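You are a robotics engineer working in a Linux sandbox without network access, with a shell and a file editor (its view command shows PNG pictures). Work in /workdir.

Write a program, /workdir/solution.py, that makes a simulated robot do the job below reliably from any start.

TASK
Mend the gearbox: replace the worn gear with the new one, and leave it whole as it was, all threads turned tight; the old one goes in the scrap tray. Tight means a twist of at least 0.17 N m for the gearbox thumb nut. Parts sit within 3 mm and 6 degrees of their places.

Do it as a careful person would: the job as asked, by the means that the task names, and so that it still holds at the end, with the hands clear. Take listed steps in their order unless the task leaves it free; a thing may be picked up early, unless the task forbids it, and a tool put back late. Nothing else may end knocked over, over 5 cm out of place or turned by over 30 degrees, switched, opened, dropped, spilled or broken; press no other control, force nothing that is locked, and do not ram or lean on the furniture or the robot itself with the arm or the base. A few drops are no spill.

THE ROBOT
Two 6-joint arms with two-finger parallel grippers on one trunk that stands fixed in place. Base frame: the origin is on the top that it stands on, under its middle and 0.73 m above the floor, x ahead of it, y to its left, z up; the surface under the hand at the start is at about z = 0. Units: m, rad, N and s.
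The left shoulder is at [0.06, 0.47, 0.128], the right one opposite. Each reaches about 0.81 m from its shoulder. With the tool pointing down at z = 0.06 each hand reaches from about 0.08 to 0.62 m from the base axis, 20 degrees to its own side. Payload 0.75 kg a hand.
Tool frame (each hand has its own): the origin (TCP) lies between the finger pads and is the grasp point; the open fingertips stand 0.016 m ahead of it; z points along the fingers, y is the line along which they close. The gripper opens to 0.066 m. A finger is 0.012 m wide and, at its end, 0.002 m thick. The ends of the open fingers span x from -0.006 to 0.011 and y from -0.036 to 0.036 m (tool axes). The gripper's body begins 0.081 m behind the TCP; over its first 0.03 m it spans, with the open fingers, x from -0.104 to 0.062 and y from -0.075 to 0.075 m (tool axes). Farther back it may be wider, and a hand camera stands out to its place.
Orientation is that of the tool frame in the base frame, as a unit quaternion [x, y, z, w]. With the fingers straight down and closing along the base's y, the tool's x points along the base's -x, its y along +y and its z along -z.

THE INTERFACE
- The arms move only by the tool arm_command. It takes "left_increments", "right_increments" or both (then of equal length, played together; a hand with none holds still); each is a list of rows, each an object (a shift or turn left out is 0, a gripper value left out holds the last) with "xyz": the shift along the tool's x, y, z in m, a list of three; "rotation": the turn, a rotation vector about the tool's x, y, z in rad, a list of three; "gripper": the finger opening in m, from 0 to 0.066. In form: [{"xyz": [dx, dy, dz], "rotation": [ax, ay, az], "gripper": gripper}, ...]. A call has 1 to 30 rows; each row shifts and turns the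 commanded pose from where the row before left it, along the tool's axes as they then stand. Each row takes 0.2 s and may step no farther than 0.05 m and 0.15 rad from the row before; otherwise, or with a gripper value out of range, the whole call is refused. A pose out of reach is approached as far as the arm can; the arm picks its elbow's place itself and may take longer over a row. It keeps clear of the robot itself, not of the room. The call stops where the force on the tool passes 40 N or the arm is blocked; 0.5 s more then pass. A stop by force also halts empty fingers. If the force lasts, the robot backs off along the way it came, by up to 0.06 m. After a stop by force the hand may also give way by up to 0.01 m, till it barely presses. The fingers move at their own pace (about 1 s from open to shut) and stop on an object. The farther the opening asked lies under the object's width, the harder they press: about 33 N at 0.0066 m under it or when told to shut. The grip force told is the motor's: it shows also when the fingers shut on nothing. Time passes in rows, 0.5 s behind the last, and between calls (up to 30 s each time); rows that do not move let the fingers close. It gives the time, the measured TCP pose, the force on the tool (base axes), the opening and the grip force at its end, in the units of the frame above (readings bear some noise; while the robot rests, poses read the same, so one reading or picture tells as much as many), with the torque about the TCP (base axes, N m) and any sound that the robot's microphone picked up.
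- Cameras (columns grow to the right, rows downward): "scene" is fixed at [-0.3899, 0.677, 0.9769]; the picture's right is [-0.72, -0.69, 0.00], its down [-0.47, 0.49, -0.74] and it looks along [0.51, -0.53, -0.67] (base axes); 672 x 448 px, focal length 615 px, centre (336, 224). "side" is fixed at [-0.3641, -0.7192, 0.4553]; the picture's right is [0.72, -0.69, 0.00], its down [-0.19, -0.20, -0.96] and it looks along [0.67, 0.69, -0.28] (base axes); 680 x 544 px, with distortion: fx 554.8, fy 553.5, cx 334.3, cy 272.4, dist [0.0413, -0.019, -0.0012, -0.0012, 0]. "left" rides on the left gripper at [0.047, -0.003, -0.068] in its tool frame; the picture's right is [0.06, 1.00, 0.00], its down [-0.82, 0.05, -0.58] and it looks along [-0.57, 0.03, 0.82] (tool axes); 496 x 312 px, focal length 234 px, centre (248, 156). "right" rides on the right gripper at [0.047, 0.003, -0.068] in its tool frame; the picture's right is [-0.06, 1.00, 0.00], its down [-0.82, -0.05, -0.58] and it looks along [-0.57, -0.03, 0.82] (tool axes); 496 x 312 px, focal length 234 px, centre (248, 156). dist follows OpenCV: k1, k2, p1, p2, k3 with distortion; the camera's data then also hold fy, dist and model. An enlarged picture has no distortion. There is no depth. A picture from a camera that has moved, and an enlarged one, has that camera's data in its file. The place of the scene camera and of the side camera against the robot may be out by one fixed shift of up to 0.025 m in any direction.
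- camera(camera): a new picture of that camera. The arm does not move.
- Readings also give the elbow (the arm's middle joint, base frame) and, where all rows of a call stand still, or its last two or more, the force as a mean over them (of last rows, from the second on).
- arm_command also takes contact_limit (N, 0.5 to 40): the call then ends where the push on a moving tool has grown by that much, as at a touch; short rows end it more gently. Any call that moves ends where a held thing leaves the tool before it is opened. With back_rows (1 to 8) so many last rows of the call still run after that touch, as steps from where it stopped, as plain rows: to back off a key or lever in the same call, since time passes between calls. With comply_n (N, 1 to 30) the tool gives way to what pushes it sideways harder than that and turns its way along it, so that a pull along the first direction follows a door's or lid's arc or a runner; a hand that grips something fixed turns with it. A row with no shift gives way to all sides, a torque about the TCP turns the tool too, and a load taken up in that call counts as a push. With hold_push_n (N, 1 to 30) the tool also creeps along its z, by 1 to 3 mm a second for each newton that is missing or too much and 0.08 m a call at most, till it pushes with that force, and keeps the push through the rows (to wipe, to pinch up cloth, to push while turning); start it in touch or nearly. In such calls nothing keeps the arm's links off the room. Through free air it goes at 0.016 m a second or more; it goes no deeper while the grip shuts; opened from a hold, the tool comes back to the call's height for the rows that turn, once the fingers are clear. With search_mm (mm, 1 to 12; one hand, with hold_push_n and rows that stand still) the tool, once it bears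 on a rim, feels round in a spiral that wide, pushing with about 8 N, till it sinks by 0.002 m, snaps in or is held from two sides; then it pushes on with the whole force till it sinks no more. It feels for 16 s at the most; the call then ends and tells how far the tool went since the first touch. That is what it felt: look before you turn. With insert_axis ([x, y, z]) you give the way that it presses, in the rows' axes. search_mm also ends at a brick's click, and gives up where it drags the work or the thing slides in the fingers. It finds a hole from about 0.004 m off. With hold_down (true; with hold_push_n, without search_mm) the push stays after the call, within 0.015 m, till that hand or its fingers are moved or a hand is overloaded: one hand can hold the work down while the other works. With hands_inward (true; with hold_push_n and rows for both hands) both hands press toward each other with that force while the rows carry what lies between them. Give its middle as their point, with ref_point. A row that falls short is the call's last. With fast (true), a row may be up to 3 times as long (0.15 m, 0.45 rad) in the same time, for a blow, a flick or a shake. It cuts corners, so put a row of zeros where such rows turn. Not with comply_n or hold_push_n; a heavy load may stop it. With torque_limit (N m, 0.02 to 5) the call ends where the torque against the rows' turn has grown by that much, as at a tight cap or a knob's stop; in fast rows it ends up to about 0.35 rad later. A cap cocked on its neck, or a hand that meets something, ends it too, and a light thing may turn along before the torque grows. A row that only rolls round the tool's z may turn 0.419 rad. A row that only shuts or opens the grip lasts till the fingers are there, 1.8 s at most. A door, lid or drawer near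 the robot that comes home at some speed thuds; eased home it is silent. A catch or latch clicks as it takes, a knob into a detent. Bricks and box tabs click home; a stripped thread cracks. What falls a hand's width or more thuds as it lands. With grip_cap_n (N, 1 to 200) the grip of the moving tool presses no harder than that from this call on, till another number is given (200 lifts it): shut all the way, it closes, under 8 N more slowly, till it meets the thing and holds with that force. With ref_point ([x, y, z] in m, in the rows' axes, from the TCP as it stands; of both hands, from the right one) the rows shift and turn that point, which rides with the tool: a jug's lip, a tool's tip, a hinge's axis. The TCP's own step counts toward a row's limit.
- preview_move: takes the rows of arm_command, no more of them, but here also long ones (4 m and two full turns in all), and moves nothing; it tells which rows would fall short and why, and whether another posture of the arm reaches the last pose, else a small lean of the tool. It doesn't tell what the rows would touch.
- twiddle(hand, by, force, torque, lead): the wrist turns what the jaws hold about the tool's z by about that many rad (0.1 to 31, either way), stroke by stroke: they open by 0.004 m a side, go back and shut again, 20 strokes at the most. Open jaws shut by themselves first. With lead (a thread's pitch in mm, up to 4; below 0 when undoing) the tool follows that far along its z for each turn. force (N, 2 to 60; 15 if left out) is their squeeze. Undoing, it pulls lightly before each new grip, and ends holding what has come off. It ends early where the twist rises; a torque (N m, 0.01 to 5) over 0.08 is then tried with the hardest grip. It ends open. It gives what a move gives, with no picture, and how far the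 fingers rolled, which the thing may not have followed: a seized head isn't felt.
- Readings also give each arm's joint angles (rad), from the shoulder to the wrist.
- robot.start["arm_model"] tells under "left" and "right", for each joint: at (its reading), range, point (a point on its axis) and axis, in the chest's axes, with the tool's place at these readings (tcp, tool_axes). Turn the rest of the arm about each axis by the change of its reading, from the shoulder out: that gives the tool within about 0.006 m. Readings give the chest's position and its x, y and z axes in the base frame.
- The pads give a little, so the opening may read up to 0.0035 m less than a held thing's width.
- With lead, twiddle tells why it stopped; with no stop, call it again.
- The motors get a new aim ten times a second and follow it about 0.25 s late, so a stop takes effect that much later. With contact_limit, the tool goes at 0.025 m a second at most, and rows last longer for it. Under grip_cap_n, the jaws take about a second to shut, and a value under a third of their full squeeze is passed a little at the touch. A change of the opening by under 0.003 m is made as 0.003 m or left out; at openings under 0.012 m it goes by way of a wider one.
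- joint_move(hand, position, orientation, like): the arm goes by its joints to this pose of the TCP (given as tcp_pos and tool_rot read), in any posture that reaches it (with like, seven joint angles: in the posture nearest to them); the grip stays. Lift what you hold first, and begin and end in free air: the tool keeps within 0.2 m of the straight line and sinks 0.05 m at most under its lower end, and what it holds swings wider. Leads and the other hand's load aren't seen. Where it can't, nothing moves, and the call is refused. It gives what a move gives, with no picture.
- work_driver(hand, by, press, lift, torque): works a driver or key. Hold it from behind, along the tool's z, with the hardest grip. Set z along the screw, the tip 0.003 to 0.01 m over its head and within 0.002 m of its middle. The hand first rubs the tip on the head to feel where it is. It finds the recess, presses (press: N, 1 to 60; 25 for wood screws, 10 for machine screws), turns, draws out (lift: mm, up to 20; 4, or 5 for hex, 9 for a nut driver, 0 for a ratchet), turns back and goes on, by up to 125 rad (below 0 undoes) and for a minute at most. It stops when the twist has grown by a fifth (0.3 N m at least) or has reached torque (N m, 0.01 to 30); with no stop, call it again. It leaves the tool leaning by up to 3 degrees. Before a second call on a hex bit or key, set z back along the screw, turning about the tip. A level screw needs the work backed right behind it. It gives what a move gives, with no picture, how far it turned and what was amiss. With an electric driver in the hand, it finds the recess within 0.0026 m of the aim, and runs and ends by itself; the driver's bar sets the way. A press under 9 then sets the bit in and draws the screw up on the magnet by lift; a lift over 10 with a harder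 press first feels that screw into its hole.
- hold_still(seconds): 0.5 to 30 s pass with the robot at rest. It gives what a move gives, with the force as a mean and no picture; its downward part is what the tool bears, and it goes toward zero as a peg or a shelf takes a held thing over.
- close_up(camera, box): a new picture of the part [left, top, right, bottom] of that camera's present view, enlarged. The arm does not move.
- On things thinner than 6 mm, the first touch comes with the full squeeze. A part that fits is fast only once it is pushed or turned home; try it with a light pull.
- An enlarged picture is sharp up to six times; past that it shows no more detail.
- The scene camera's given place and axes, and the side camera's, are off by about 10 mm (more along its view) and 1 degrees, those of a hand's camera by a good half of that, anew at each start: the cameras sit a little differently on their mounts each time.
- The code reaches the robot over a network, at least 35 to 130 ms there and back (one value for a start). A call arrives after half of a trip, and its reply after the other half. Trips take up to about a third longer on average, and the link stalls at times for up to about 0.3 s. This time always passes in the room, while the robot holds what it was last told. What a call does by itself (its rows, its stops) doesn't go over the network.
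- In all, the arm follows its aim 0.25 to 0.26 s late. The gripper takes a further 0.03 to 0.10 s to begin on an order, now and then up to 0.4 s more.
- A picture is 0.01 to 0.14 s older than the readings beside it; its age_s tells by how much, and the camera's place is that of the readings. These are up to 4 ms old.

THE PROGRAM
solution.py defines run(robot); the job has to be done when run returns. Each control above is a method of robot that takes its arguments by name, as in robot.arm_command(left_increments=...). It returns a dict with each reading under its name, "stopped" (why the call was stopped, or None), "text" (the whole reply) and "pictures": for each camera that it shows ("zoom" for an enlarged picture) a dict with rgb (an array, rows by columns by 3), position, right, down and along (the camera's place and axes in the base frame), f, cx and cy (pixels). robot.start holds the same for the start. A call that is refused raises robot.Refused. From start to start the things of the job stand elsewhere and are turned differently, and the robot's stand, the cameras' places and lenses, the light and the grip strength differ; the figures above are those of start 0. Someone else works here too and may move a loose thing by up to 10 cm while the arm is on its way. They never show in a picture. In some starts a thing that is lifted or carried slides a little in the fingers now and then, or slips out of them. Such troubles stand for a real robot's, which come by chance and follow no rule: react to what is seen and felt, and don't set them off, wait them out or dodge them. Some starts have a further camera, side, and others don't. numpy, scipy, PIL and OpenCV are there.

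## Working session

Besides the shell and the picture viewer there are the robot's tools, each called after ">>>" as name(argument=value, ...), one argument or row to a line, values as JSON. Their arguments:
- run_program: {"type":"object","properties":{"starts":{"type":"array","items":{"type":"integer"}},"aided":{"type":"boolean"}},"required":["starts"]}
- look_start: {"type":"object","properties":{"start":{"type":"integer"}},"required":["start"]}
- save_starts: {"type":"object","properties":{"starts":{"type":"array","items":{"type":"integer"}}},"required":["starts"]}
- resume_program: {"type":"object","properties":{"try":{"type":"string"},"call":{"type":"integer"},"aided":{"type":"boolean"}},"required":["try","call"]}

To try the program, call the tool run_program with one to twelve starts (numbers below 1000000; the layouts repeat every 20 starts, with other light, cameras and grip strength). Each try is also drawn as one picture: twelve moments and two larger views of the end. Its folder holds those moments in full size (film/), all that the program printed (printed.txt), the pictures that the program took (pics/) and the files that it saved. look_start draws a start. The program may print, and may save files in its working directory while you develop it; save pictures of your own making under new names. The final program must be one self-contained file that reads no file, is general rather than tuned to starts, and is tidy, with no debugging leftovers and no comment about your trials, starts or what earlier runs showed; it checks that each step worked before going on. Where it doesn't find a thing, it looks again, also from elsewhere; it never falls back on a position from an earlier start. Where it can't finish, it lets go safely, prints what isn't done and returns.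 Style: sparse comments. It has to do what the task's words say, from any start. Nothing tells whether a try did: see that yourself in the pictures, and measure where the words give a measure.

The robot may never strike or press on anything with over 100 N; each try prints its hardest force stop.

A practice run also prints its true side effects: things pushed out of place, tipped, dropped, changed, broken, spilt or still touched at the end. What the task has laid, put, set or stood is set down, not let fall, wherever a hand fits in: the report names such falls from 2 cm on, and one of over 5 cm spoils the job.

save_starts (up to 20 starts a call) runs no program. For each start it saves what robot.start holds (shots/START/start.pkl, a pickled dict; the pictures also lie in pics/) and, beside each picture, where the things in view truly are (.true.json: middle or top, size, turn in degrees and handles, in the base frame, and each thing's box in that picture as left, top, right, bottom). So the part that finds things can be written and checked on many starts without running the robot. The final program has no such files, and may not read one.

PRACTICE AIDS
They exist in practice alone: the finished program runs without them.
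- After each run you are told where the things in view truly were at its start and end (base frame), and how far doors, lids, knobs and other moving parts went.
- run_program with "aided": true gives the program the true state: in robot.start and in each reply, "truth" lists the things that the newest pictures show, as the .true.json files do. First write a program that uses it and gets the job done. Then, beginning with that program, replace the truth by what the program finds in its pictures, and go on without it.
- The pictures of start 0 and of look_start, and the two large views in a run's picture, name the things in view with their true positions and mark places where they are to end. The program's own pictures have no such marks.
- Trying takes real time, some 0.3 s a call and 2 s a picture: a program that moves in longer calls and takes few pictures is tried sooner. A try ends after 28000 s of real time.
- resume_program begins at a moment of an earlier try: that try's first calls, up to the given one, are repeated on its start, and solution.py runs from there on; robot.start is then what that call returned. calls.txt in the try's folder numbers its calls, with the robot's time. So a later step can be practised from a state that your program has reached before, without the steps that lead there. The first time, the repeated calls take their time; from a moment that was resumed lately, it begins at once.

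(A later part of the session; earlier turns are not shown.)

>>> resume_program(
  try="041_start246",
  call=153,
  aided=true,
)

```text
start 246: the program ran to its end; ended at 356 s after 37 calls; force stops 0; side effects: none; picture: runs/042_start246/film.png
truly, at the start (base frame, m): output gear middle [0.325, -0.101, 0.048], turned -90.0 degrees; new gear middle [0.341, -0.283, 0.019], turned 44.0 degrees; middle gear middle [0.325, -0.065, 0.058], turned -90.0 degrees; bearing bridge middle [0.325, -0.065, 0.077], turned -90.0 degrees; gearbox thumb nut middle [0.325, 0.023, 0.089], turned -90.0 degrees; gearbox thumb nut middle [0.325, -0.153, 0.089], turned -90.0 degrees; worn gear middle [0.325, -0.029, 0.053], turned -90.0 degrees; scrap top [0.325, 0.113, 0.013], turned -90.0 degrees; gearbox case middle [0.35, -0.065, 0.049], turned -90.0 degrees; scrap tray middle [0.325, 0.113, 0.02], turned -90.0 degrees; gearbox board middle [0.36, -0.065, 0.005], turned -90.0 degrees; gearbox leaflet middle [0.625, -0.057, 0.133], turned -90.0 degrees; dust cloth middle [0.501, 0.324, 0.001], its own corners [[0.368, 0.46, 0.002], [0.364, 0.2, 0.001], [0.627, 0.193, 0.001], [0.63, 0.453, 0.002]], 100% lying open
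truly, at the end (base frame, m): output gear middle [0.325, -0.1, 0.048], turned -90.0 degrees; new gear middle [0.341, -0.283, 0.019], turned 45.0 degrees; middle gear middle [0.324, -0.064, 0.058], turned -90.0 degrees; bearing bridge middle [0.422, -0.146, 0.013], turned -89.0 degrees; gearbox thumb nut middle [0.437, 0.101, 0.018], turned -158.0 degrees; gearbox thumb nut middle [0.354, -0.234, 0.018], turned 32.0 degrees; worn gear middle [0.324, -0.028, 0.053], turned -90.0 degrees; scrap top [0.325, 0.113, 0.013], turned -90.0 degrees; gearbox board middle [0.36, -0.064, 0.005], turned -90.0 degrees; gearbox case middle [0.349, -0.064, 0.049], turned -90.0 degrees; gearbox leaflet middle [0.625, -0.057, 0.133], turned -90.0 degrees; dust cloth middle [0.501, 0.324, 0.001], its own corners [[0.368, 0.46, 0.002], [0.364, 0.2, 0.001], [0.627, 0.193, 0.001], [0.63, 0.453, 0.002]], 100% lying open; scrap tray middle [0.325, 0.113, 0.02], turned -90.0 degrees
Trying again: the bridge lay too close to the case
[([0.422, -0.146, 0.013], 0, -89.0)] [([0.349, -0.064, 0.049], 0, -90.0)] [([0.349, -0.064, 0.049], 0, -90.0)]
```

>>> resume_program(
  try="041_start249",
  call=134,
  aided=true,
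)

```text
start 249: the program ran to its end; ended at 291 s after 27 calls; force stops 0; side effects: none; picture: runs/043_start249/film.png
truly, at the start (base frame, m): output gear middle [0.225, -0.101, 0.048], turned -90.0 degrees; new gear middle [0.375, -0.238, 0.019], turned -29.0 degrees; middle gear middle [0.225, -0.065, 0.058], turned -90.0 degrees; bearing bridge middle [0.225, -0.065, 0.077], turned -90.0 degrees; gearbox thumb nut middle [0.225, 0.023, 0.089], turned -90.0 degrees; gearbox thumb nut middle [0.225, -0.153, 0.089], turned -90.0 degrees; worn gear middle [0.225, -0.029, 0.053], turned -90.0 degrees; scrap top [0.225, 0.113, 0.013], turned -90.0 degrees; scrap tray middle [0.225, 0.113, 0.02], turned -90.0 degrees; gearbox case middle [0.25, -0.065, 0.049], turned -90.0 degrees; gearbox board middle [0.26, -0.065, 0.005], turned -90.0 degrees; gearbox leaflet middle [0.534, -0.078, 0.133], turned -91.0 degrees; dust cloth middle [0.401, 0.324, 0.001], its own corners [[0.268, 0.46, 0.002], [0.264, 0.2, 0.001], [0.527, 0.193, 0.001], [0.53, 0.453, 0.002]], 100% lying open
truly, at the end (base frame, m): output gear middle [0.225, -0.101, 0.048], turned -90.0 degrees; new gear middle [0.375, -0.238, 0.019], turned -29.0 degrees; middle gear middle [0.225, -0.065, 0.058], turned -90.0 degrees; bearing bridge middle [0.369, -0.075, 0.013], turned -90.0 degrees; gearbox thumb nut middle [0.337, 0.073, 0.018], turned -122.0 degrees; gearbox thumb nut middle [0.145, -0.2, 0.018], turned -69.0 degrees; worn gear middle [0.225, -0.029, 0.053], turned -90.0 degrees; scrap top [0.225, 0.113, 0.013], turned -90.0 degrees; gearbox board middle [0.26, -0.065, 0.005], turned -90.0 degrees; gearbox case middle [0.25, -0.065, 0.049], turned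 -90.0 degrees; gearbox leaflet middle [0.534, -0.078, 0.133], turned -91.0 degrees; scrap tray middle [0.225, 0.113, 0.02], turned -90.0 degrees; dust cloth middle [0.401, 0.324, 0.001], its own corners [[0.268, 0.46, 0.002], [0.264, 0.2, 0.001], [0.527, 0.193, 0.001], [0.53, 0.453, 0.002]], 100% lying open
[([0.369, -0.075, 0.013], 0, -90.0)] [([0.25, -0.065, 0.049], 0, -90.0)] [([0.25, -0.065, 0.049], 0, -90.0)]
```

>>> resume_program(
  try="041_start248",
  call=267,
  aided=true,
)

```text
start 248: the program ran to its end; ended at 523 s after 51 calls; force stops 0; side effects: none; picture: runs/044_start248/film.png
truly, at the start (base frame, m): output gear middle [0.225, -0.101, 0.048], turned -90.0 degrees; new gear middle [0.341, -0.256, 0.019], turned 24.0 degrees; middle gear middle [0.225, -0.065, 0.058], turned -90.0 degrees; bearing bridge middle [0.225, -0.065, 0.077], turned -90.0 degrees; gearbox thumb nut middle [0.225, 0.023, 0.089], turned -90.0 degrees; gearbox thumb nut middle [0.225, -0.153, 0.089], turned -90.0 degrees; worn gear middle [0.225, -0.029, 0.053], turned -90.0 degrees; scrap top [0.225, 0.113, 0.013], turned -90.0 degrees; gearbox case middle [0.25, -0.065, 0.049], turned -90.0 degrees; gearbox board middle [0.26, -0.065, 0.005], turned -90.0 degrees; scrap tray middle [0.225, 0.113, 0.02], turned -90.0 degrees; gearbox leaflet middle [0.532, -0.062, 0.133], turned -91.0 degrees; dust cloth middle [0.401, 0.324, 0.001], its own corners [[0.268, 0.46, 0.002], [0.264, 0.2, 0.001], [0.527, 0.193, 0.001], [0.53, 0.453, 0.002]], 100% lying open
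truly, at the end (base frame, m): output gear middle [0.225, -0.1, 0.048], turned -90.0 degrees; new gear middle [0.341, -0.256, 0.019], turned 24.0 degrees; middle gear middle [0.225, -0.064, 0.058], turned -89.0 degrees; bearing bridge middle [0.226, -0.064, 0.077], turned -90.0 degrees; gearbox thumb nut middle [0.336, 0.074, 0.018], turned -120.0 degrees; gearbox thumb nut middle [0.146, -0.204, 0.018], turned -73.0 degrees; worn gear middle [0.225, -0.028, 0.053], turned -90.0 degrees; scrap top [0.225, 0.113, 0.013], turned -90.0 degrees; gearbox case middle [0.25, -0.064, 0.049], turned -90.0 degrees; gearbox board middle [0.26, -0.064, 0.005], turned -90.0 degrees; scrap tray middle [0.225, 0.113, 0.02], turned -90.0 degrees; dust cloth middle [0.401, 0.324, 0.001], its own corners [[0.268, 0.46, 0.002], [0.264, 0.2, 0.001], [0.527, 0.193, 0.001], [0.53, 0.453, 0.002]], 100% lying open; gearbox leaflet middle [0.532, -0.062, 0.133], turned -91.0 degrees
Trying again: the bridge sat askew in the fingers
[([0.226, -0.064, 0.077], 180, -90.0)] [([0.25, -0.064, 0.049], 0, -90.0)] [([0.25, -0.064, 0.049], 0, -90.0)]
```

>>> resume_program(
  try="041_start247",
  call=329,
  aided=true,
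)

```text
start 247: the program ran to its end; ended at 685 s after 43 calls; force stops 0; side effects: none; picture: runs/045_start247/film.png
truly, at the start (base frame, m): output gear middle [0.175, -0.151, 0.048], turned -90.0 degrees; new gear middle [0.325, -0.299, 0.019], turned -1.0 degrees; middle gear middle [0.175, -0.115, 0.058], turned -90.0 degrees; bearing bridge middle [0.175, -0.115, 0.077], turned -90.0 degrees; gearbox thumb nut middle [0.175, -0.027, 0.089], turned -90.0 degrees; gearbox thumb nut middle [0.175, -0.203, 0.089], turned -90.0 degrees; worn gear middle [0.175, -0.079, 0.053], turned -90.0 degrees; scrap top [0.175, 0.063, 0.013], turned -90.0 degrees; scrap tray middle [0.175, 0.063, 0.02], turned -90.0 degrees; gearbox case middle [0.2, -0.115, 0.049], turned -90.0 degrees; gearbox leaflet middle [0.482, -0.097, 0.133], turned -92.0 degrees; gearbox board middle [0.21, -0.115, 0.005], turned -90.0 degrees; dust cloth middle [0.351, 0.274, 0.001], its own corners [[0.218, 0.41, 0.002], [0.214, 0.15, 0.001], [0.477, 0.143, 0.001], [0.48, 0.403, 0.002]], 100% lying open
truly, at the end (base frame, m): output gear middle [0.175, -0.15, 0.048], turned -90.0 degrees; new gear middle [0.325, -0.299, 0.019], turned -1.0 degrees; middle gear middle [0.174, -0.114, 0.058], turned -87.0 degrees; bearing bridge middle [0.326, -0.126, 0.013], turned -89.0 degrees; gearbox thumb nut middle [0.276, 0.016, 0.018], turned -79.0 degrees; gearbox thumb nut middle [0.271, -0.225, 0.018], turned -71.0 degrees; worn gear middle [0.174, -0.078, 0.053], turned -90.0 degrees; scrap top [0.174, 0.063, 0.013], turned -90.0 degrees; gearbox board middle [0.21, -0.115, 0.005], turned -90.0 degrees; gearbox leaflet middle [0.482, -0.097, 0.133], turned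 -92.0 degrees; gearbox case middle [0.199, -0.114, 0.049], turned -90.0 degrees; scrap tray middle [0.174, 0.063, 0.02], turned -90.0 degrees; dust cloth middle [0.351, 0.274, 0.001], its own corners [[0.218, 0.41, 0.002], [0.214, 0.15, 0.001], [0.477, 0.143, 0.001], [0.48, 0.403, 0.002]], 100% lying open
[([0.326, -0.126, 0.013], 180, -89.0)] [([0.199, -0.114, 0.049], 0, -90.0)] [([0.199, -0.114, 0.049], 0, -90.0)]
```

>>> resume_program(
  try="041_start242",
  call=176,
  aided=true,
)

```text
start 242: the program ran to its end; ended at 387 s after 40 calls; force stops 0; side effects: none; picture: runs/046_start242/film.png
truly, at the start (base frame, m): output gear middle [0.175, -0.151, 0.048], turned -90.0 degrees; new gear middle [0.267, -0.354, 0.015], turned -6.0 degrees; middle gear middle [0.175, -0.115, 0.058], turned -90.0 degrees; bearing bridge middle [0.175, -0.115, 0.077], turned -90.0 degrees; gearbox thumb nut middle [0.175, -0.027, 0.089], turned -90.0 degrees; gearbox thumb nut middle [0.175, -0.203, 0.089], turned -90.0 degrees; worn gear middle [0.175, -0.079, 0.053], turned -90.0 degrees; scrap top [0.175, 0.063, 0.013], turned -90.0 degrees; gearbox leaflet middle [0.481, -0.131, 0.133], turned -88.0 degrees; scrap tray middle [0.175, 0.063, 0.02], turned -90.0 degrees; gearbox case middle [0.2, -0.115, 0.049], turned -90.0 degrees; gearbox board middle [0.21, -0.115, 0.005], turned -90.0 degrees; dust cloth middle [0.351, 0.274, 0.001], its own corners [[0.218, 0.41, 0.002], [0.214, 0.15, 0.001], [0.477, 0.143, 0.001], [0.48, 0.403, 0.002]], 100% lying open
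truly, at the end (base frame, m): output gear middle [0.175, -0.152, 0.048], turned -90.0 degrees; new gear middle [0.267, -0.355, 0.015], turned -6.0 degrees; middle gear middle [0.175, -0.115, 0.058], turned -90.0 degrees; bearing bridge middle [0.175, -0.115, 0.077], turned -90.0 degrees; gearbox thumb nut middle [0.225, -0.266, 0.018], turned -90.0 degrees; gearbox thumb nut middle [0.334, -0.315, 0.018], turned -83.0 degrees; worn gear middle [0.175, -0.08, 0.053], turned -90.0 degrees; scrap top [0.175, 0.063, 0.013], turned -90.0 degrees; gearbox case middle [0.2, -0.116, 0.049], turned -90.0 degrees; gearbox board middle [0.21, -0.116, 0.005], turned -90.0 degrees; scrap tray middle [0.175, 0.063, 0.02], turned -90.0 degrees; dust cloth middle [0.351, 0.274, 0.001], its own corners [[0.218, 0.41, 0.002], [0.214, 0.15, 0.001], [0.477, 0.143, 0.001], [0.48, 0.403, 0.002]], 100% lying open; gearbox leaflet middle [0.481, -0.131, 0.133], turned -88.0 degrees
Trying again: the bridge lay too close to the case
[([0.175, -0.115, 0.077], 0, -90.0)] [([0.2, -0.116, 0.049], 0, -90.0)] [([0.2, -0.116, 0.049], 0, -90.0)]
```

```bash
cd /workdir; timeout 400 python3 dev/mock.py 0 3 7 11 14 18 2>&1 | tail -n 12 | cut -c1-200; cat > solution.py <<'E'
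import sys; sys.path.insert(0,'/workdir/dev')
from drops2 import run
E
```

```text
The gearbox is mended.
0 t 561 calls 232 pics 113 far 0.536 room (np.float64(0.0151), 97, array([0.265, 0.155, 0.022])) short [] l:thumb(90,120) r:thumb(0,-149) l:bridge(150,90) l:middle(90,10) l:worn(0,178) r:new(90,-59)
The gearbox is mended.
3 t 552 calls 227 pics 108 far 0.518 room (np.float64(0.0218), 208, array([ 0.325, -0.113,  0.021])) short [] l:thumb(110,120) r:thumb(-89,-139) r:bridge(100,-79) r:middle(-9,-159) l:worn(0,178)
The gearbox is mended.
7 t 523 calls 220 pics 107 far 0.545 room (np.float64(0.0065), 234, array([0.175, 0.063, 0.036])) short [] r:thumb(90,20) r:thumb(90,-89) r:bridge(150,-19) r:middle(50,-159) r:worn(0,178)
The gearbox is mended.
11 t 520 calls 219 pics 107 far 0.529 room (np.float64(0.0064), 233, array([0.275, 0.013, 0.036])) short [] r:thumb(-89,90) r:thumb(80,-139) r:bridge(140,30) r:middle(0,-159) r:worn(0,178)
The gearbox is mended.
14 t 521 calls 216 pics 107 far 0.546 room (np.float64(0.0066), 235, array([0.175, 0.063, 0.036])) short [] r:thumb(90,20) r:thumb(90,-89) r:bridge(150,-19) r:middle(50,-159) r:worn(0,178)
The gearbox is mended.
18 t 554 calls 228 pics 108 far 0.526 room (np.float64(0.0207), 192, array([ 0.385, -0.265,  0.024])) short [] l:thumb(110,120) r:thumb(160,-199) r:bridge(100,-79) r:middle(-19,-159) l:worn(0,178)
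```

>>> run_program(
  starts=[253,254,255,256,257,258,259,260,261,262,263,264],
  aided=true,
)

```text
start 253: the program ran to its end; ended at 720 s after 405 calls; force stops 0; side effects: gb bridge is still touched; picture: runs/047_start253/film.png
truly, at the start (base frame, m): output gear middle [0.175, -0.101, 0.048], turned -90.0 degrees; new gear middle [0.305, -0.162, 0.019], turned -110.0 degrees; middle gear middle [0.175, -0.065, 0.058], turned -90.0 degrees; bearing bridge middle [0.175, -0.065, 0.077], turned -90.0 degrees; gearbox thumb nut middle [0.175, 0.023, 0.089], turned -90.0 degrees; gearbox thumb nut middle [0.175, -0.153, 0.089], turned -90.0 degrees; worn gear middle [0.175, -0.029, 0.053], turned -90.0 degrees; scrap top [0.175, 0.113, 0.013], turned -90.0 degrees; gearbox leaflet middle [0.48, -0.063, 0.133], turned -91.0 degrees; gearbox case middle [0.2, -0.065, 0.049], turned -90.0 degrees; gearbox board middle [0.21, -0.065, 0.005], turned -90.0 degrees; scrap tray middle [0.175, 0.113, 0.02], turned -90.0 degrees; dust cloth middle [0.351, 0.324, 0.001], its own corners [[0.218, 0.46, 0.002], [0.214, 0.2, 0.001], [0.477, 0.193, 0.001], [0.48, 0.453, 0.002]], 100% lying open
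truly, at the end (base frame, m): output gear middle [0.175, -0.101, 0.048], turned -90.0 degrees; new gear middle [0.314, -0.163, 0.019], turned -111.0 degrees; middle gear middle [0.175, -0.065, 0.058], turned -91.0 degrees; bearing bridge middle [0.229, -0.06, 0.126], turned -77.0 degrees; gearbox thumb nut middle [0.284, 0.128, 0.018], turned -169.0 degrees; gearbox thumb nut middle [0.254, -0.203, 0.018], turned -82.0 degrees; worn gear middle [0.175, -0.029, 0.053], turned -90.0 degrees; scrap top [0.175, 0.113, 0.013], turned -90.0 degrees; gearbox case middle [0.2, -0.065, 0.049], turned -90.0 degrees; gearbox board middle [0.21, -0.065, 0.005], turned -90.0 degrees; scrap tray middle [0.175, 0.113, 0.02], turned -90.0 degrees; dust cloth middle [0.351, 0.324, 0.001], its own corners [[0.218, 0.46, 0.002], [0.214, 0.2, 0.001], [0.477, 0.193, 0.001], [0.48, 0.453, 0.002]], 100% lying open; gearbox leaflet middle [0.48, -0.063, 0.133], turned -91.0 degrees
failed 2 on it went wrong too often

start 254: the program ran to its end; ended at 1121 s after 686 calls; force stops 0; side effects: gb bridge was dropped, not set down; picture: runs/047_start254/film.png
truly, at the start (base frame, m): output gear middle [0.175, -0.151, 0.048], turned -90.0 degrees; new gear middle [0.292, -0.303, 0.019], turned 77.0 degrees; middle gear middle [0.175, -0.115, 0.058], turned -90.0 degrees; bearing bridge middle [0.175, -0.115, 0.077], turned -90.0 degrees; gearbox thumb nut middle [0.175, -0.027, 0.089], turned -90.0 degrees; gearbox thumb nut middle [0.175, -0.203, 0.089], turned -90.0 degrees; worn gear middle [0.175, -0.079, 0.053], turned -90.0 degrees; scrap top [0.175, 0.063, 0.013], turned -90.0 degrees; scrap tray middle [0.175, 0.063, 0.02], turned -90.0 degrees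; gearbox leaflet middle [0.475, -0.113, 0.133], turned -90.0 degrees; gearbox case middle [0.2, -0.115, 0.049], turned -90.0 degrees; gearbox board middle [0.21, -0.115, 0.005], turned -90.0 degrees; dust cloth middle [0.351, 0.274, 0.001], its own corners [[0.218, 0.41, 0.002], [0.214, 0.15, 0.001], [0.477, 0.143, 0.001], [0.48, 0.403, 0.002]], 100% lying open
truly, at the end (base frame, m): output gear middle [0.175, -0.15, 0.048], turned -90.0 degrees; new gear middle [0.318, -0.242, 0.019], turned 76.0 degrees; middle gear middle [0.175, -0.114, 0.058], turned -89.0 degrees; bearing bridge middle [0.174, -0.114, 0.077], turned -90.0 degrees; gearbox thumb nut middle [0.285, 0.018, 0.018], turned -84.0 degrees; gearbox thumb nut middle [0.369, -0.278, 0.013], turned -94.0 degrees; worn gear middle [0.175, -0.078, 0.053], turned -90.0 degrees; scrap top [0.175, 0.063, 0.013], turned -90.0 degrees; gearbox case middle [0.2, -0.114, 0.049], turned -90.0 degrees; gearbox board middle [0.21, -0.114, 0.005], turned -90.0 degrees; scrap tray middle [0.175, 0.063, 0.02], turned -90.0 degrees; dust cloth middle [0.351, 0.274, 0.001], its own corners [[0.218, 0.41, 0.002], [0.214, 0.15, 0.001], [0.477, 0.143, 0.001], [0.48, 0.403, 0.002]], 100% lying open; gearbox leaflet middle [0.475, -0.113, 0.133], turned -90.0 degrees

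start 255: the program ran to its end; ended at 1160 s after 713 calls; force stops 1, the hardest at 44 N; side effects: gb bridge was dropped, not set down; picture: runs/047_start255/film.png
truly, at the start (base frame, m): output gear middle [0.325, -0.051, 0.048], turned -90.0 degrees; new gear middle [0.445, -0.183, 0.019], turned 161.0 degrees; middle gear middle [0.325, -0.015, 0.058], turned -90.0 degrees; bearing bridge middle [0.325, -0.015, 0.077], turned -90.0 degrees; gearbox thumb nut middle [0.325, 0.073, 0.089], turned -90.0 degrees; gearbox thumb nut middle [0.325, -0.103, 0.089], turned -90.0 degrees; worn gear middle [0.325, 0.021, 0.053], turned -90.0 degrees; scrap top [0.325, 0.163, 0.013], turned -90.0 degrees; scrap tray middle [0.325, 0.163, 0.02], turned -90.0 degrees; gearbox case middle [0.35, -0.015, 0.049], turned -90.0 degrees; gearbox board middle [0.36, -0.015, 0.005], turned -90.0 degrees; gearbox leaflet middle [0.632, -0.03, 0.133], turned -89.0 degrees; dust cloth middle [0.501, 0.374, 0.001], its own corners [[0.368, 0.51, 0.002], [0.364, 0.25, 0.001], [0.627, 0.243, 0.001], [0.63, 0.503, 0.002]], 100% lying open
truly, at the end (base frame, m): output gear middle [0.322, -0.05, 0.048], turned -105.0 degrees; new gear middle [0.442, -0.183, 0.019], turned 161.0 degrees; middle gear middle [0.322, -0.015, 0.058], turned -88.0 degrees; bearing bridge middle [0.321, -0.015, 0.077], turned -91.0 degrees; gearbox thumb nut middle [0.435, 0.107, 0.018], turned -133.0 degrees; gearbox thumb nut middle [0.321, -0.164, 0.018], turned -56.0 degrees; worn gear middle [0.322, 0.022, 0.053], turned -92.0 degrees; scrap top [0.323, 0.163, 0.013], turned -90.0 degrees; gearbox case middle [0.347, -0.015, 0.049], turned -90.0 degrees; gearbox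 board middle [0.358, -0.014, 0.005], turned -90.0 degrees; scrap tray middle [0.323, 0.163, 0.02], turned -90.0 degrees; dust cloth middle [0.501, 0.374, 0.001], its own corners [[0.368, 0.51, 0.002], [0.364, 0.25, 0.001], [0.627, 0.243, 0.001], [0.63, 0.503, 0.002]], 100% lying open; gearbox leaflet middle [0.632, -0.03, 0.133], turned -89.0 degrees

start 256: the program ran to its end; ended at 1159 s after 736 calls; force stops 0; side effects: none; picture: runs/047_start256/film.png
truly, at the start (base frame, m): output gear middle [0.175, -0.051, 0.048], turned -90.0 degrees; new gear middle [0.25, -0.247, 0.016], turned -90.0 degrees; middle gear middle [0.175, -0.015, 0.058], turned -90.0 degrees; bearing bridge middle [0.175, -0.015, 0.077], turned -90.0 degrees; gearbox thumb nut middle [0.175, 0.073, 0.089], turned -90.0 degrees; gearbox thumb nut middle [0.175, -0.103, 0.089], turned -90.0 degrees; worn gear middle [0.175, 0.021, 0.053], turned -90.0 degrees; scrap top [0.175, 0.163, 0.013], turned -90.0 degrees; gearbox leaflet middle [0.478, -0.004, 0.133], turned -91.0 degrees; scrap tray middle [0.175, 0.163, 0.02], turned -90.0 degrees; gearbox case middle [0.2, -0.015, 0.049], turned -90.0 degrees; gearbox board middle [0.21, -0.015, 0.005], turned -90.0 degrees; dust cloth middle [0.351, 0.374, 0.001], its own corners [[0.218, 0.51, 0.002], [0.214, 0.25, 0.001], [0.477, 0.243, 0.001], [0.48, 0.503, 0.002]], 100% lying open
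truly, at the end (base frame, m): output gear middle [0.175, -0.05, 0.048], turned -90.0 degrees; new gear middle [0.25, -0.247, 0.016], turned -90.0 degrees; middle gear middle [0.175, -0.014, 0.058], turned -89.0 degrees; bearing bridge middle [0.176, -0.013, 0.077], turned -90.0 degrees; gearbox thumb nut middle [0.285, 0.108, 0.018], turned -112.0 degrees; gearbox thumb nut middle [0.338, -0.211, 0.018], turned -82.0 degrees; worn gear middle [0.175, 0.022, 0.053], turned -90.0 degrees; scrap top [0.175, 0.164, 0.013], turned -90.0 degrees; gearbox case middle [0.2, -0.014, 0.049], turned -90.0 degrees; gearbox board middle [0.21, -0.014, 0.005], turned -90.0 degrees; scrap tray middle [0.175, 0.164, 0.02], turned -90.0 degrees; dust cloth middle [0.351, 0.374, 0.001], its own corners [[0.218, 0.51, 0.002], [0.214, 0.25, 0.001], [0.477, 0.243, 0.001], [0.48, 0.503, 0.002]], 100% lying open; gearbox leaflet middle [0.478, -0.004, 0.133], turned -91.0 degrees

start 257: the program ran to its end; ended at 1168 s after 703 calls; force stops 0; side effects: none; picture: runs/047_start257/film.png
truly, at the start (base frame, m): output gear middle [0.325, -0.101, 0.048], turned -90.0 degrees; new gear middle [0.336, -0.216, 0.019], turned -3.0 degrees; middle gear middle [0.325, -0.065, 0.058], turned -90.0 degrees; bearing bridge middle [0.325, -0.065, 0.077], turned -90.0 degrees; gearbox thumb nut middle [0.325, 0.023, 0.089], turned -90.0 degrees; gearbox thumb nut middle [0.325, -0.153, 0.089], turned -90.0 degrees; worn gear middle [0.325, -0.029, 0.053], turned -90.0 degrees; scrap top [0.325, 0.113, 0.013], turned -90.0 degrees; scrap tray middle [0.325, 0.113, 0.02], turned -90.0 degrees; gearbox case middle [0.35, -0.065, 0.049], turned -90.0 degrees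; gearbox board middle [0.36, -0.065, 0.005], turned -90.0 degrees; dust cloth middle [0.501, 0.324, 0.001], its own corners [[0.368, 0.46, 0.002], [0.364, 0.2, 0.001], [0.627, 0.193, 0.001], [0.63, 0.453, 0.002]], 100% lying open; gearbox leaflet middle [0.633, -0.044, 0.133], turned -89.0 degrees
truly, at the end (base frame, m): output gear middle [0.323, -0.101, 0.048], turned -95.0 degrees; new gear middle [0.335, -0.216, 0.019], turned -3.0 degrees; middle gear middle [0.323, -0.065, 0.058], turned -89.0 degrees; bearing bridge middle [0.323, -0.065, 0.077], turned -90.0 degrees; gearbox thumb nut middle [0.435, 0.086, 0.018], turned 149.0 degrees; gearbox thumb nut middle [0.383, -0.261, 0.018], turned -54.0 degrees; worn gear middle [0.323, -0.029, 0.053], turned -90.0 degrees; scrap top [0.324, 0.113, 0.013], turned -90.0 degrees; gearbox case middle [0.348, -0.065, 0.049], turned -90.0 degrees; gearbox board middle [0.359, -0.065, 0.005], turned -90.0 degrees; scrap tray middle [0.324, 0.113, 0.02], turned -90.0 degrees; dust cloth middle [0.501, 0.324, 0.001], its own corners [[0.368, 0.46, 0.002], [0.364, 0.2, 0.001], [0.627, 0.193, 0.001], [0.63, 0.453, 0.002]], 100% lying open; gearbox leaflet middle [0.633, -0.044, 0.133], turned -89.0 degrees

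start 258: the program ran to its end; ended at 1137 s after 600 calls; force stops 0; side effects: gb bridge was dropped, not set down; picture: runs/047_start258/film.png
truly, at the start (base frame, m): output gear middle [0.225, -0.101, 0.048], turned -90.0 degrees; new gear middle [0.262, -0.282, 0.019], turned 27.0 degrees; middle gear middle [0.225, -0.065, 0.058], turned -90.0 degrees; bearing bridge middle [0.225, -0.065, 0.077], turned -90.0 degrees; gearbox thumb nut middle [0.225, 0.023, 0.089], turned -90.0 degrees; gearbox thumb nut middle [0.225, -0.153, 0.089], turned -90.0 degrees; worn gear middle [0.225, -0.029, 0.053], turned -90.0 degrees; scrap top [0.225, 0.113, 0.013], turned -90.0 degrees; scrap tray middle [0.225, 0.113, 0.02], turned -90.0 degrees; gearbox leaflet middle [0.531, -0.069, 0.133], turned -89.0 degrees; gearbox case middle [0.25, -0.065, 0.049], turned -90.0 degrees; gearbox board middle [0.26, -0.065, 0.005], turned -90.0 degrees; dust cloth middle [0.401, 0.324, 0.001], its own corners [[0.268, 0.46, 0.002], [0.264, 0.2, 0.001], [0.527, 0.193, 0.001], [0.53, 0.453, 0.002]], 100% lying open
truly, at the end (base frame, m): output gear middle [0.226, -0.101, 0.048], turned -111.0 degrees; new gear middle [0.263, -0.281, 0.019], turned 27.0 degrees; middle gear middle [0.226, -0.064, 0.058], turned -89.0 degrees; bearing bridge middle [0.226, -0.065, 0.077], turned -90.0 degrees; gearbox thumb nut middle [0.335, 0.056, 0.018], turned -153.0 degrees; gearbox thumb nut middle [0.275, -0.213, 0.018], turned -72.0 degrees; worn gear middle [0.226, -0.028, 0.053], turned -90.0 degrees; scrap top [0.225, 0.114, 0.013], turned -90.0 degrees; gearbox case middle [0.251, -0.064, 0.049], turned -90.0 degrees; gearbox board middle [0.261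, -0.064, 0.005], turned -90.0 degrees; scrap tray middle [0.225, 0.114, 0.02], turned -90.0 degrees; dust cloth middle [0.401, 0.324, 0.001], its own corners [[0.268, 0.46, 0.002], [0.264, 0.2, 0.001], [0.527, 0.193, 0.001], [0.53, 0.453, 0.002]], 100% lying open; gearbox leaflet middle [0.531, -0.069, 0.133], turned -89.0 degrees

start 259: the program ran to its end; ended at 722 s after 324 calls; force stops 0; side effects: none; picture: runs/047_start259/film.png
truly, at the start (base frame, m): output gear middle [0.275, -0.001, 0.048], turned -90.0 degrees; new gear middle [0.414, -0.144, 0.019], turned -44.0 degrees; middle gear middle [0.275, 0.035, 0.058], turned -90.0 degrees; bearing bridge middle [0.275, 0.035, 0.077], turned -90.0 degrees; gearbox thumb nut middle [0.275, 0.123, 0.089], turned -90.0 degrees; gearbox thumb nut middle [0.275, -0.053, 0.089], turned -90.0 degrees; worn gear middle [0.275, 0.071, 0.053], turned -90.0 degrees; scrap top [0.275, 0.213, 0.013], turned -90.0 degrees; gearbox case middle [0.3, 0.035, 0.049], turned -90.0 degrees; gearbox board middle [0.31, 0.035, 0.005], turned -90.0 degrees; gearbox leaflet middle [0.575, 0.03, 0.133], turned -91.0 degrees; scrap tray middle [0.275, 0.213, 0.02], turned -90.0 degrees; dust cloth middle [0.451, 0.424, 0.001], its own corners [[0.318, 0.56, 0.002], [0.314, 0.3, 0.001], [0.577, 0.293, 0.001], [0.58, 0.553, 0.002]], 100% lying open
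truly, at the end (base frame, m): output gear middle [0.275, -0.001, 0.048], turned -90.0 degrees; new gear middle [0.414, -0.144, 0.019], turned -44.0 degrees; middle gear middle [0.275, 0.035, 0.058], turned -92.0 degrees; bearing bridge middle [0.466, 0.06, 0.011], turned -90.0 degrees; gearbox thumb nut middle [0.186, 0.125, 0.018], turned -137.0 degrees; gearbox thumb nut middle [0.274, -0.114, 0.018], turned -68.0 degrees; worn gear middle [0.275, 0.071, 0.053], turned -90.0 degrees; scrap top [0.275, 0.213, 0.013], turned -90.0 degrees; dust cloth middle [0.451, 0.424, 0.001], its own corners [[0.318, 0.56, 0.002], [0.314, 0.3, 0.001], [0.577, 0.293, 0.001], [0.58, 0.553, 0.002]], 100% lying open; gearbox case middle [0.3, 0.035, 0.049], turned -90.0 degrees; gearbox board middle [0.31, 0.035, 0.005], turned -90.0 degrees; scrap tray middle [0.275, 0.213, 0.02], turned -90.0 degrees; gearbox leaflet middle [0.575, 0.03, 0.133], turned -91.0 degrees
failed 1 on the bridge is nowhere to be seen

start 260: the program ran to its end; ended at 1110 s after 723 calls; force stops 0; side effects: none; picture: runs/047_start260/film.png
truly, at the start (base frame, m): output gear middle [0.175, -0.001, 0.048], turned -90.0 degrees; new gear middle [0.295, -0.178, 0.019], turned 165.0 degrees; middle gear middle [0.175, 0.035, 0.058], turned -90.0 degrees; bearing bridge middle [0.175, 0.035, 0.077], turned -90.0 degrees; gearbox thumb nut middle [0.175, 0.123, 0.089], turned -90.0 degrees; gearbox thumb nut middle [0.175, -0.053, 0.089], turned -90.0 degrees; worn gear middle [0.175, 0.071, 0.053], turned -90.0 degrees; scrap top [0.175, 0.213, 0.013], turned -90.0 degrees; scrap tray middle [0.175, 0.213, 0.02], turned -90.0 degrees; dust cloth middle [0.351,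 0.424, 0.001], its own corners [[0.218, 0.56, 0.002], [0.214, 0.3, 0.001], [0.477, 0.293, 0.001], [0.48, 0.553, 0.002]], 100% lying open; gearbox leaflet middle [0.486, 0.026, 0.133], turned -91.0 degrees; gearbox case middle [0.2, 0.035, 0.049], turned -90.0 degrees; gearbox board middle [0.21, 0.035, 0.005], turned -90.0 degrees
truly, at the end (base frame, m): output gear middle [0.175, -0.003, 0.048], turned -90.0 degrees; new gear middle [0.295, -0.18, 0.019], turned 165.0 degrees; middle gear middle [0.175, 0.033, 0.058], turned -94.0 degrees; bearing bridge middle [0.335, 0.15, 0.013], turned -89.0 degrees; gearbox thumb nut middle [0.268, 0.143, 0.018], turned -111.0 degrees; gearbox thumb nut middle [0.175, -0.116, 0.018], turned -83.0 degrees; worn gear middle [0.175, 0.069, 0.053], turned -90.0 degrees; scrap top [0.175, 0.212, 0.013], turned -90.0 degrees; gearbox leaflet middle [0.494, 0.026, 0.133], turned -93.0 degrees; gearbox board middle [0.21, 0.033, 0.005], turned -90.0 degrees; scrap tray middle [0.175, 0.212, 0.02], turned -90.0 degrees; gearbox case middle [0.2, 0.033, 0.049], turned -90.0 degrees; dust cloth middle [0.351, 0.424, 0.001], its own corners [[0.218, 0.56, 0.002], [0.214, 0.3, 0.001], [0.477, 0.293, 0.001], [0.48, 0.553, 0.002]], 100% lying open

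start 261: the program ran to its end; ended at 1138 s after 707 calls; force stops 0; side effects: none; picture: runs/047_start261/film.png
truly, at the start (base frame, m): output gear middle [0.225, -0.051, 0.048], turned -90.0 degrees; new gear middle [0.261, -0.226, 0.019], turned 34.0 degrees; middle gear middle [0.225, -0.015, 0.058], turned -90.0 degrees; bearing bridge middle [0.225, -0.015, 0.077], turned -90.0 degrees; gearbox thumb nut middle [0.225, 0.073, 0.089], turned -90.0 degrees; gearbox thumb nut middle [0.225, -0.103, 0.089], turned -90.0 degrees; worn gear middle [0.225, 0.021, 0.053], turned -90.0 degrees; scrap top [0.225, 0.163, 0.013], turned -90.0 degrees; gearbox leaflet middle [0.528, -0.025, 0.133], turned -89.0 degrees; gearbox case middle [0.25, -0.015, 0.049], turned -90.0 degrees; dust cloth middle [0.401, 0.374, 0.001], its own corners [[0.268, 0.51, 0.002], [0.264, 0.25, 0.001], [0.527, 0.243, 0.001], [0.53, 0.503, 0.002]], 100% lying open; gearbox board middle [0.26, -0.015, 0.005], turned -90.0 degrees; scrap tray middle [0.225, 0.163, 0.02], turned -90.0 degrees
truly, at the end (base frame, m): output gear middle [0.225, -0.05, 0.048], turned -91.0 degrees; new gear middle [0.261, -0.226, 0.019], turned 34.0 degrees; middle gear middle [0.225, -0.014, 0.058], turned -93.0 degrees; bearing bridge middle [0.225, -0.015, 0.077], turned -90.0 degrees; gearbox thumb nut middle [0.331, 0.107, 0.018], turned -121.0 degrees; gearbox thumb nut middle [0.272, -0.17, 0.021], turned -79.0 degrees; worn gear middle [0.225, 0.022, 0.053], turned -90.0 degrees; scrap top [0.225, 0.163, 0.013], turned -90.0 degrees; gearbox case middle [0.25, -0.014, 0.049], turned -90.0 degrees; gearbox board middle [0.26, -0.014, 0.005], turned -90.0 degrees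; scrap tray middle [0.225, 0.163, 0.02], turned -90.0 degrees; dust cloth middle [0.401, 0.374, 0.001], its own corners [[0.268, 0.51, 0.002], [0.264, 0.25, 0.001], [0.527, 0.243, 0.001], [0.53, 0.503, 0.002]], 100% lying open; gearbox leaflet middle [0.528, -0.025, 0.133], turned -89.0 degrees

start 262: the program ran to its end; ended at 550 s after 247 calls; force stops 0; side effects: none; picture: runs/047_start262/film.png
truly, at the start (base frame, m): output gear middle [0.175, -0.151, 0.048], turned -90.0 degrees; new gear middle [0.267, -0.354, 0.015], turned -6.0 degrees; middle gear middle [0.175, -0.115, 0.058], turned -90.0 degrees; bearing bridge middle [0.175, -0.115, 0.077], turned -90.0 degrees; gearbox thumb nut middle [0.175, -0.027, 0.089], turned -90.0 degrees; gearbox thumb nut middle [0.175, -0.203, 0.089], turned -90.0 degrees; worn gear middle [0.175, -0.079, 0.053], turned -90.0 degrees; scrap top [0.175, 0.063, 0.013], turned -90.0 degrees; scrap tray middle [0.175, 0.063, 0.02], turned -90.0 degrees; gearbox case middle [0.2, -0.115, 0.049], turned -90.0 degrees; gearbox board middle [0.21, -0.115, 0.005], turned -90.0 degrees; gearbox leaflet middle [0.481, -0.131, 0.133], turned -88.0 degrees; dust cloth middle [0.351, 0.274, 0.001], its own corners [[0.218, 0.41, 0.002], [0.214, 0.15, 0.001], [0.477, 0.143, 0.001], [0.48, 0.403, 0.002]], 100% lying open
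truly, at the end (base frame, m): output gear middle [0.175, -0.151, 0.048], turned -90.0 degrees; new gear middle [0.267, -0.354, 0.015], turned -6.0 degrees; middle gear middle [0.175, -0.115, 0.058], turned -90.0 degrees; bearing bridge middle [0.05, -0.139, 0.012], turned -69.0 degrees; gearbox thumb nut middle [0.217, -0.263, 0.018], turned -87.0 degrees; gearbox thumb nut middle [0.338, -0.31, 0.018], turned -79.0 degrees; worn gear middle [0.174, -0.079, 0.053], turned -90.0 degrees; scrap top [0.175, 0.063, 0.013], turned -90.0 degrees; scrap tray middle [0.175, 0.063, 0.02], turned -90.0 degrees; gearbox case middle [0.199, -0.115, 0.049], turned -90.0 degrees; gearbox board middle [0.21, -0.115, 0.005], turned -90.0 degrees; dust cloth middle [0.351, 0.274, 0.001], its own corners [[0.218, 0.41, 0.002], [0.214, 0.15, 0.001], [0.477, 0.143, 0.001], [0.48, 0.403, 0.002]], 100% lying open; gearbox leaflet middle [0.481, -0.131, 0.133], turned -88.0 degrees
failed 0 on the bridge is nowhere to be seen

start 263: the program ran to its end; ended at 1321 s after 678 calls; force stops 2, the hardest at 49 N; side effects: none; picture: runs/047_start263/film.png
truly, at the start (base frame, m): output gear middle [0.225, -0.051, 0.048], turned -90.0 degrees; new gear middle [0.273, -0.228, 0.019], turned -110.0 degrees; middle gear middle [0.225, -0.015, 0.058], turned -90.0 degrees; bearing bridge middle [0.225, -0.015, 0.077], turned -90.0 degrees; gearbox thumb nut middle [0.225, 0.073, 0.089], turned -90.0 degrees; gearbox thumb nut middle [0.225, -0.103, 0.089], turned -90.0 degrees; worn gear middle [0.225, 0.021, 0.053], turned -90.0 degrees; scrap top [0.225, 0.163, 0.013], turned -90.0 degrees; scrap tray middle [0.225, 0.163, 0.02], turned -90.0 degrees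; gearbox leaflet middle [0.525, -0.015, 0.133], turned -90.0 degrees; gearbox case middle [0.25, -0.015, 0.049], turned -90.0 degrees; gearbox board middle [0.26, -0.015, 0.005], turned -90.0 degrees; dust cloth middle [0.401, 0.374, 0.001], its own corners [[0.268, 0.51, 0.002], [0.264, 0.25, 0.001], [0.527, 0.243, 0.001], [0.53, 0.503, 0.002]], 100% lying open
truly, at the end (base frame, m): output gear middle [0.226, -0.049, 0.048], turned -80.0 degrees; new gear middle [0.274, -0.227, 0.019], turned -110.0 degrees; middle gear middle [0.225, -0.013, 0.058], turned -83.0 degrees; bearing bridge middle [0.324, -0.09, 0.013], turned -90.0 degrees; gearbox thumb nut middle [0.336, 0.105, 0.018], turned -119.0 degrees; gearbox thumb nut middle [0.138, -0.154, 0.018], turned -79.0 degrees; worn gear middle [0.226, 0.022, 0.053], turned -90.0 degrees; scrap top [0.226, 0.164, 0.013], turned -90.0 degrees; gearbox board middle [0.261, -0.014, 0.005], turned -90.0 degrees; gearbox case middle [0.251, -0.014, 0.049], turned -90.0 degrees; gearbox leaflet middle [0.525, -0.015, 0.133], turned -90.0 degrees; dust cloth middle [0.401, 0.374, 0.001], its own corners [[0.268, 0.51, 0.002], [0.264, 0.25, 0.001], [0.527, 0.243, 0.001], [0.53, 0.503, 0.002]], 100% lying open; scrap tray middle [0.226, 0.164, 0.02], turned -90.0 degrees

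start 264: the program ran to its end; ended at 1122 s after 691 calls; force stops 0; side effects: none; picture: runs/047_start264/film.png
truly, at the start (base frame, m): output gear middle [0.175, -0.001, 0.048], turned -90.0 degrees; new gear middle [0.248, -0.208, 0.014], turned 92.0 degrees; middle gear middle [0.175, 0.035, 0.058], turned -90.0 degrees; bearing bridge middle [0.175, 0.035, 0.077], turned -90.0 degrees; gearbox thumb nut middle [0.175, 0.123, 0.089], turned -90.0 degrees; gearbox thumb nut middle [0.175, -0.053, 0.089], turned -90.0 degrees; worn gear middle [0.175, 0.071, 0.053], turned -90.0 degrees; scrap top [0.175, 0.213, 0.013], turned -90.0 degrees; dust cloth middle [0.351, 0.424, 0.001], its own corners [[0.218, 0.56, 0.002], [0.214, 0.3, 0.001], [0.477, 0.293, 0.001], [0.48, 0.553, 0.002]], 100% lying open; scrap tray middle [0.175, 0.213, 0.02], turned -90.0 degrees; gearbox leaflet middle [0.488, 0.035, 0.133], turned -91.0 degrees; gearbox case middle [0.2, 0.035, 0.049], turned -90.0 degrees; gearbox board middle [0.21, 0.035, 0.005], turned -90.0 degrees
truly, at the end (base frame, m): output gear middle [0.176, -0.001, 0.048], turned -90.0 degrees; new gear middle [0.248, -0.208, 0.014], turned 92.0 degrees; middle gear middle [0.175, 0.035, 0.058], turned -98.0 degrees; bearing bridge middle [0.326, 0.11, 0.013], turned -91.0 degrees; gearbox thumb nut middle [0.232, 0.145, 0.018], turned -149.0 degrees; gearbox thumb nut middle [0.175, -0.115, 0.018], turned -85.0 degrees; worn gear middle [0.176, 0.071, 0.053], turned -90.0 degrees; scrap top [0.175, 0.213, 0.013], turned -90.0 degrees; gearbox board middle [0.21, 0.035, 0.005], turned -90.0 degrees; gearbox case middle [0.2, 0.035, 0.049], turned -90.0 degrees; gearbox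 leaflet middle [0.488, 0.035, 0.133], turned -91.0 degrees; scrap tray middle [0.175, 0.213, 0.02], turned -90.0 degrees; dust cloth middle [0.351, 0.424, 0.001], its own corners [[0.218, 0.56, 0.002], [0.214, 0.3, 0.001], [0.477, 0.293, 0.001], [0.48, 0.553, 0.002]], 100% lying open
```

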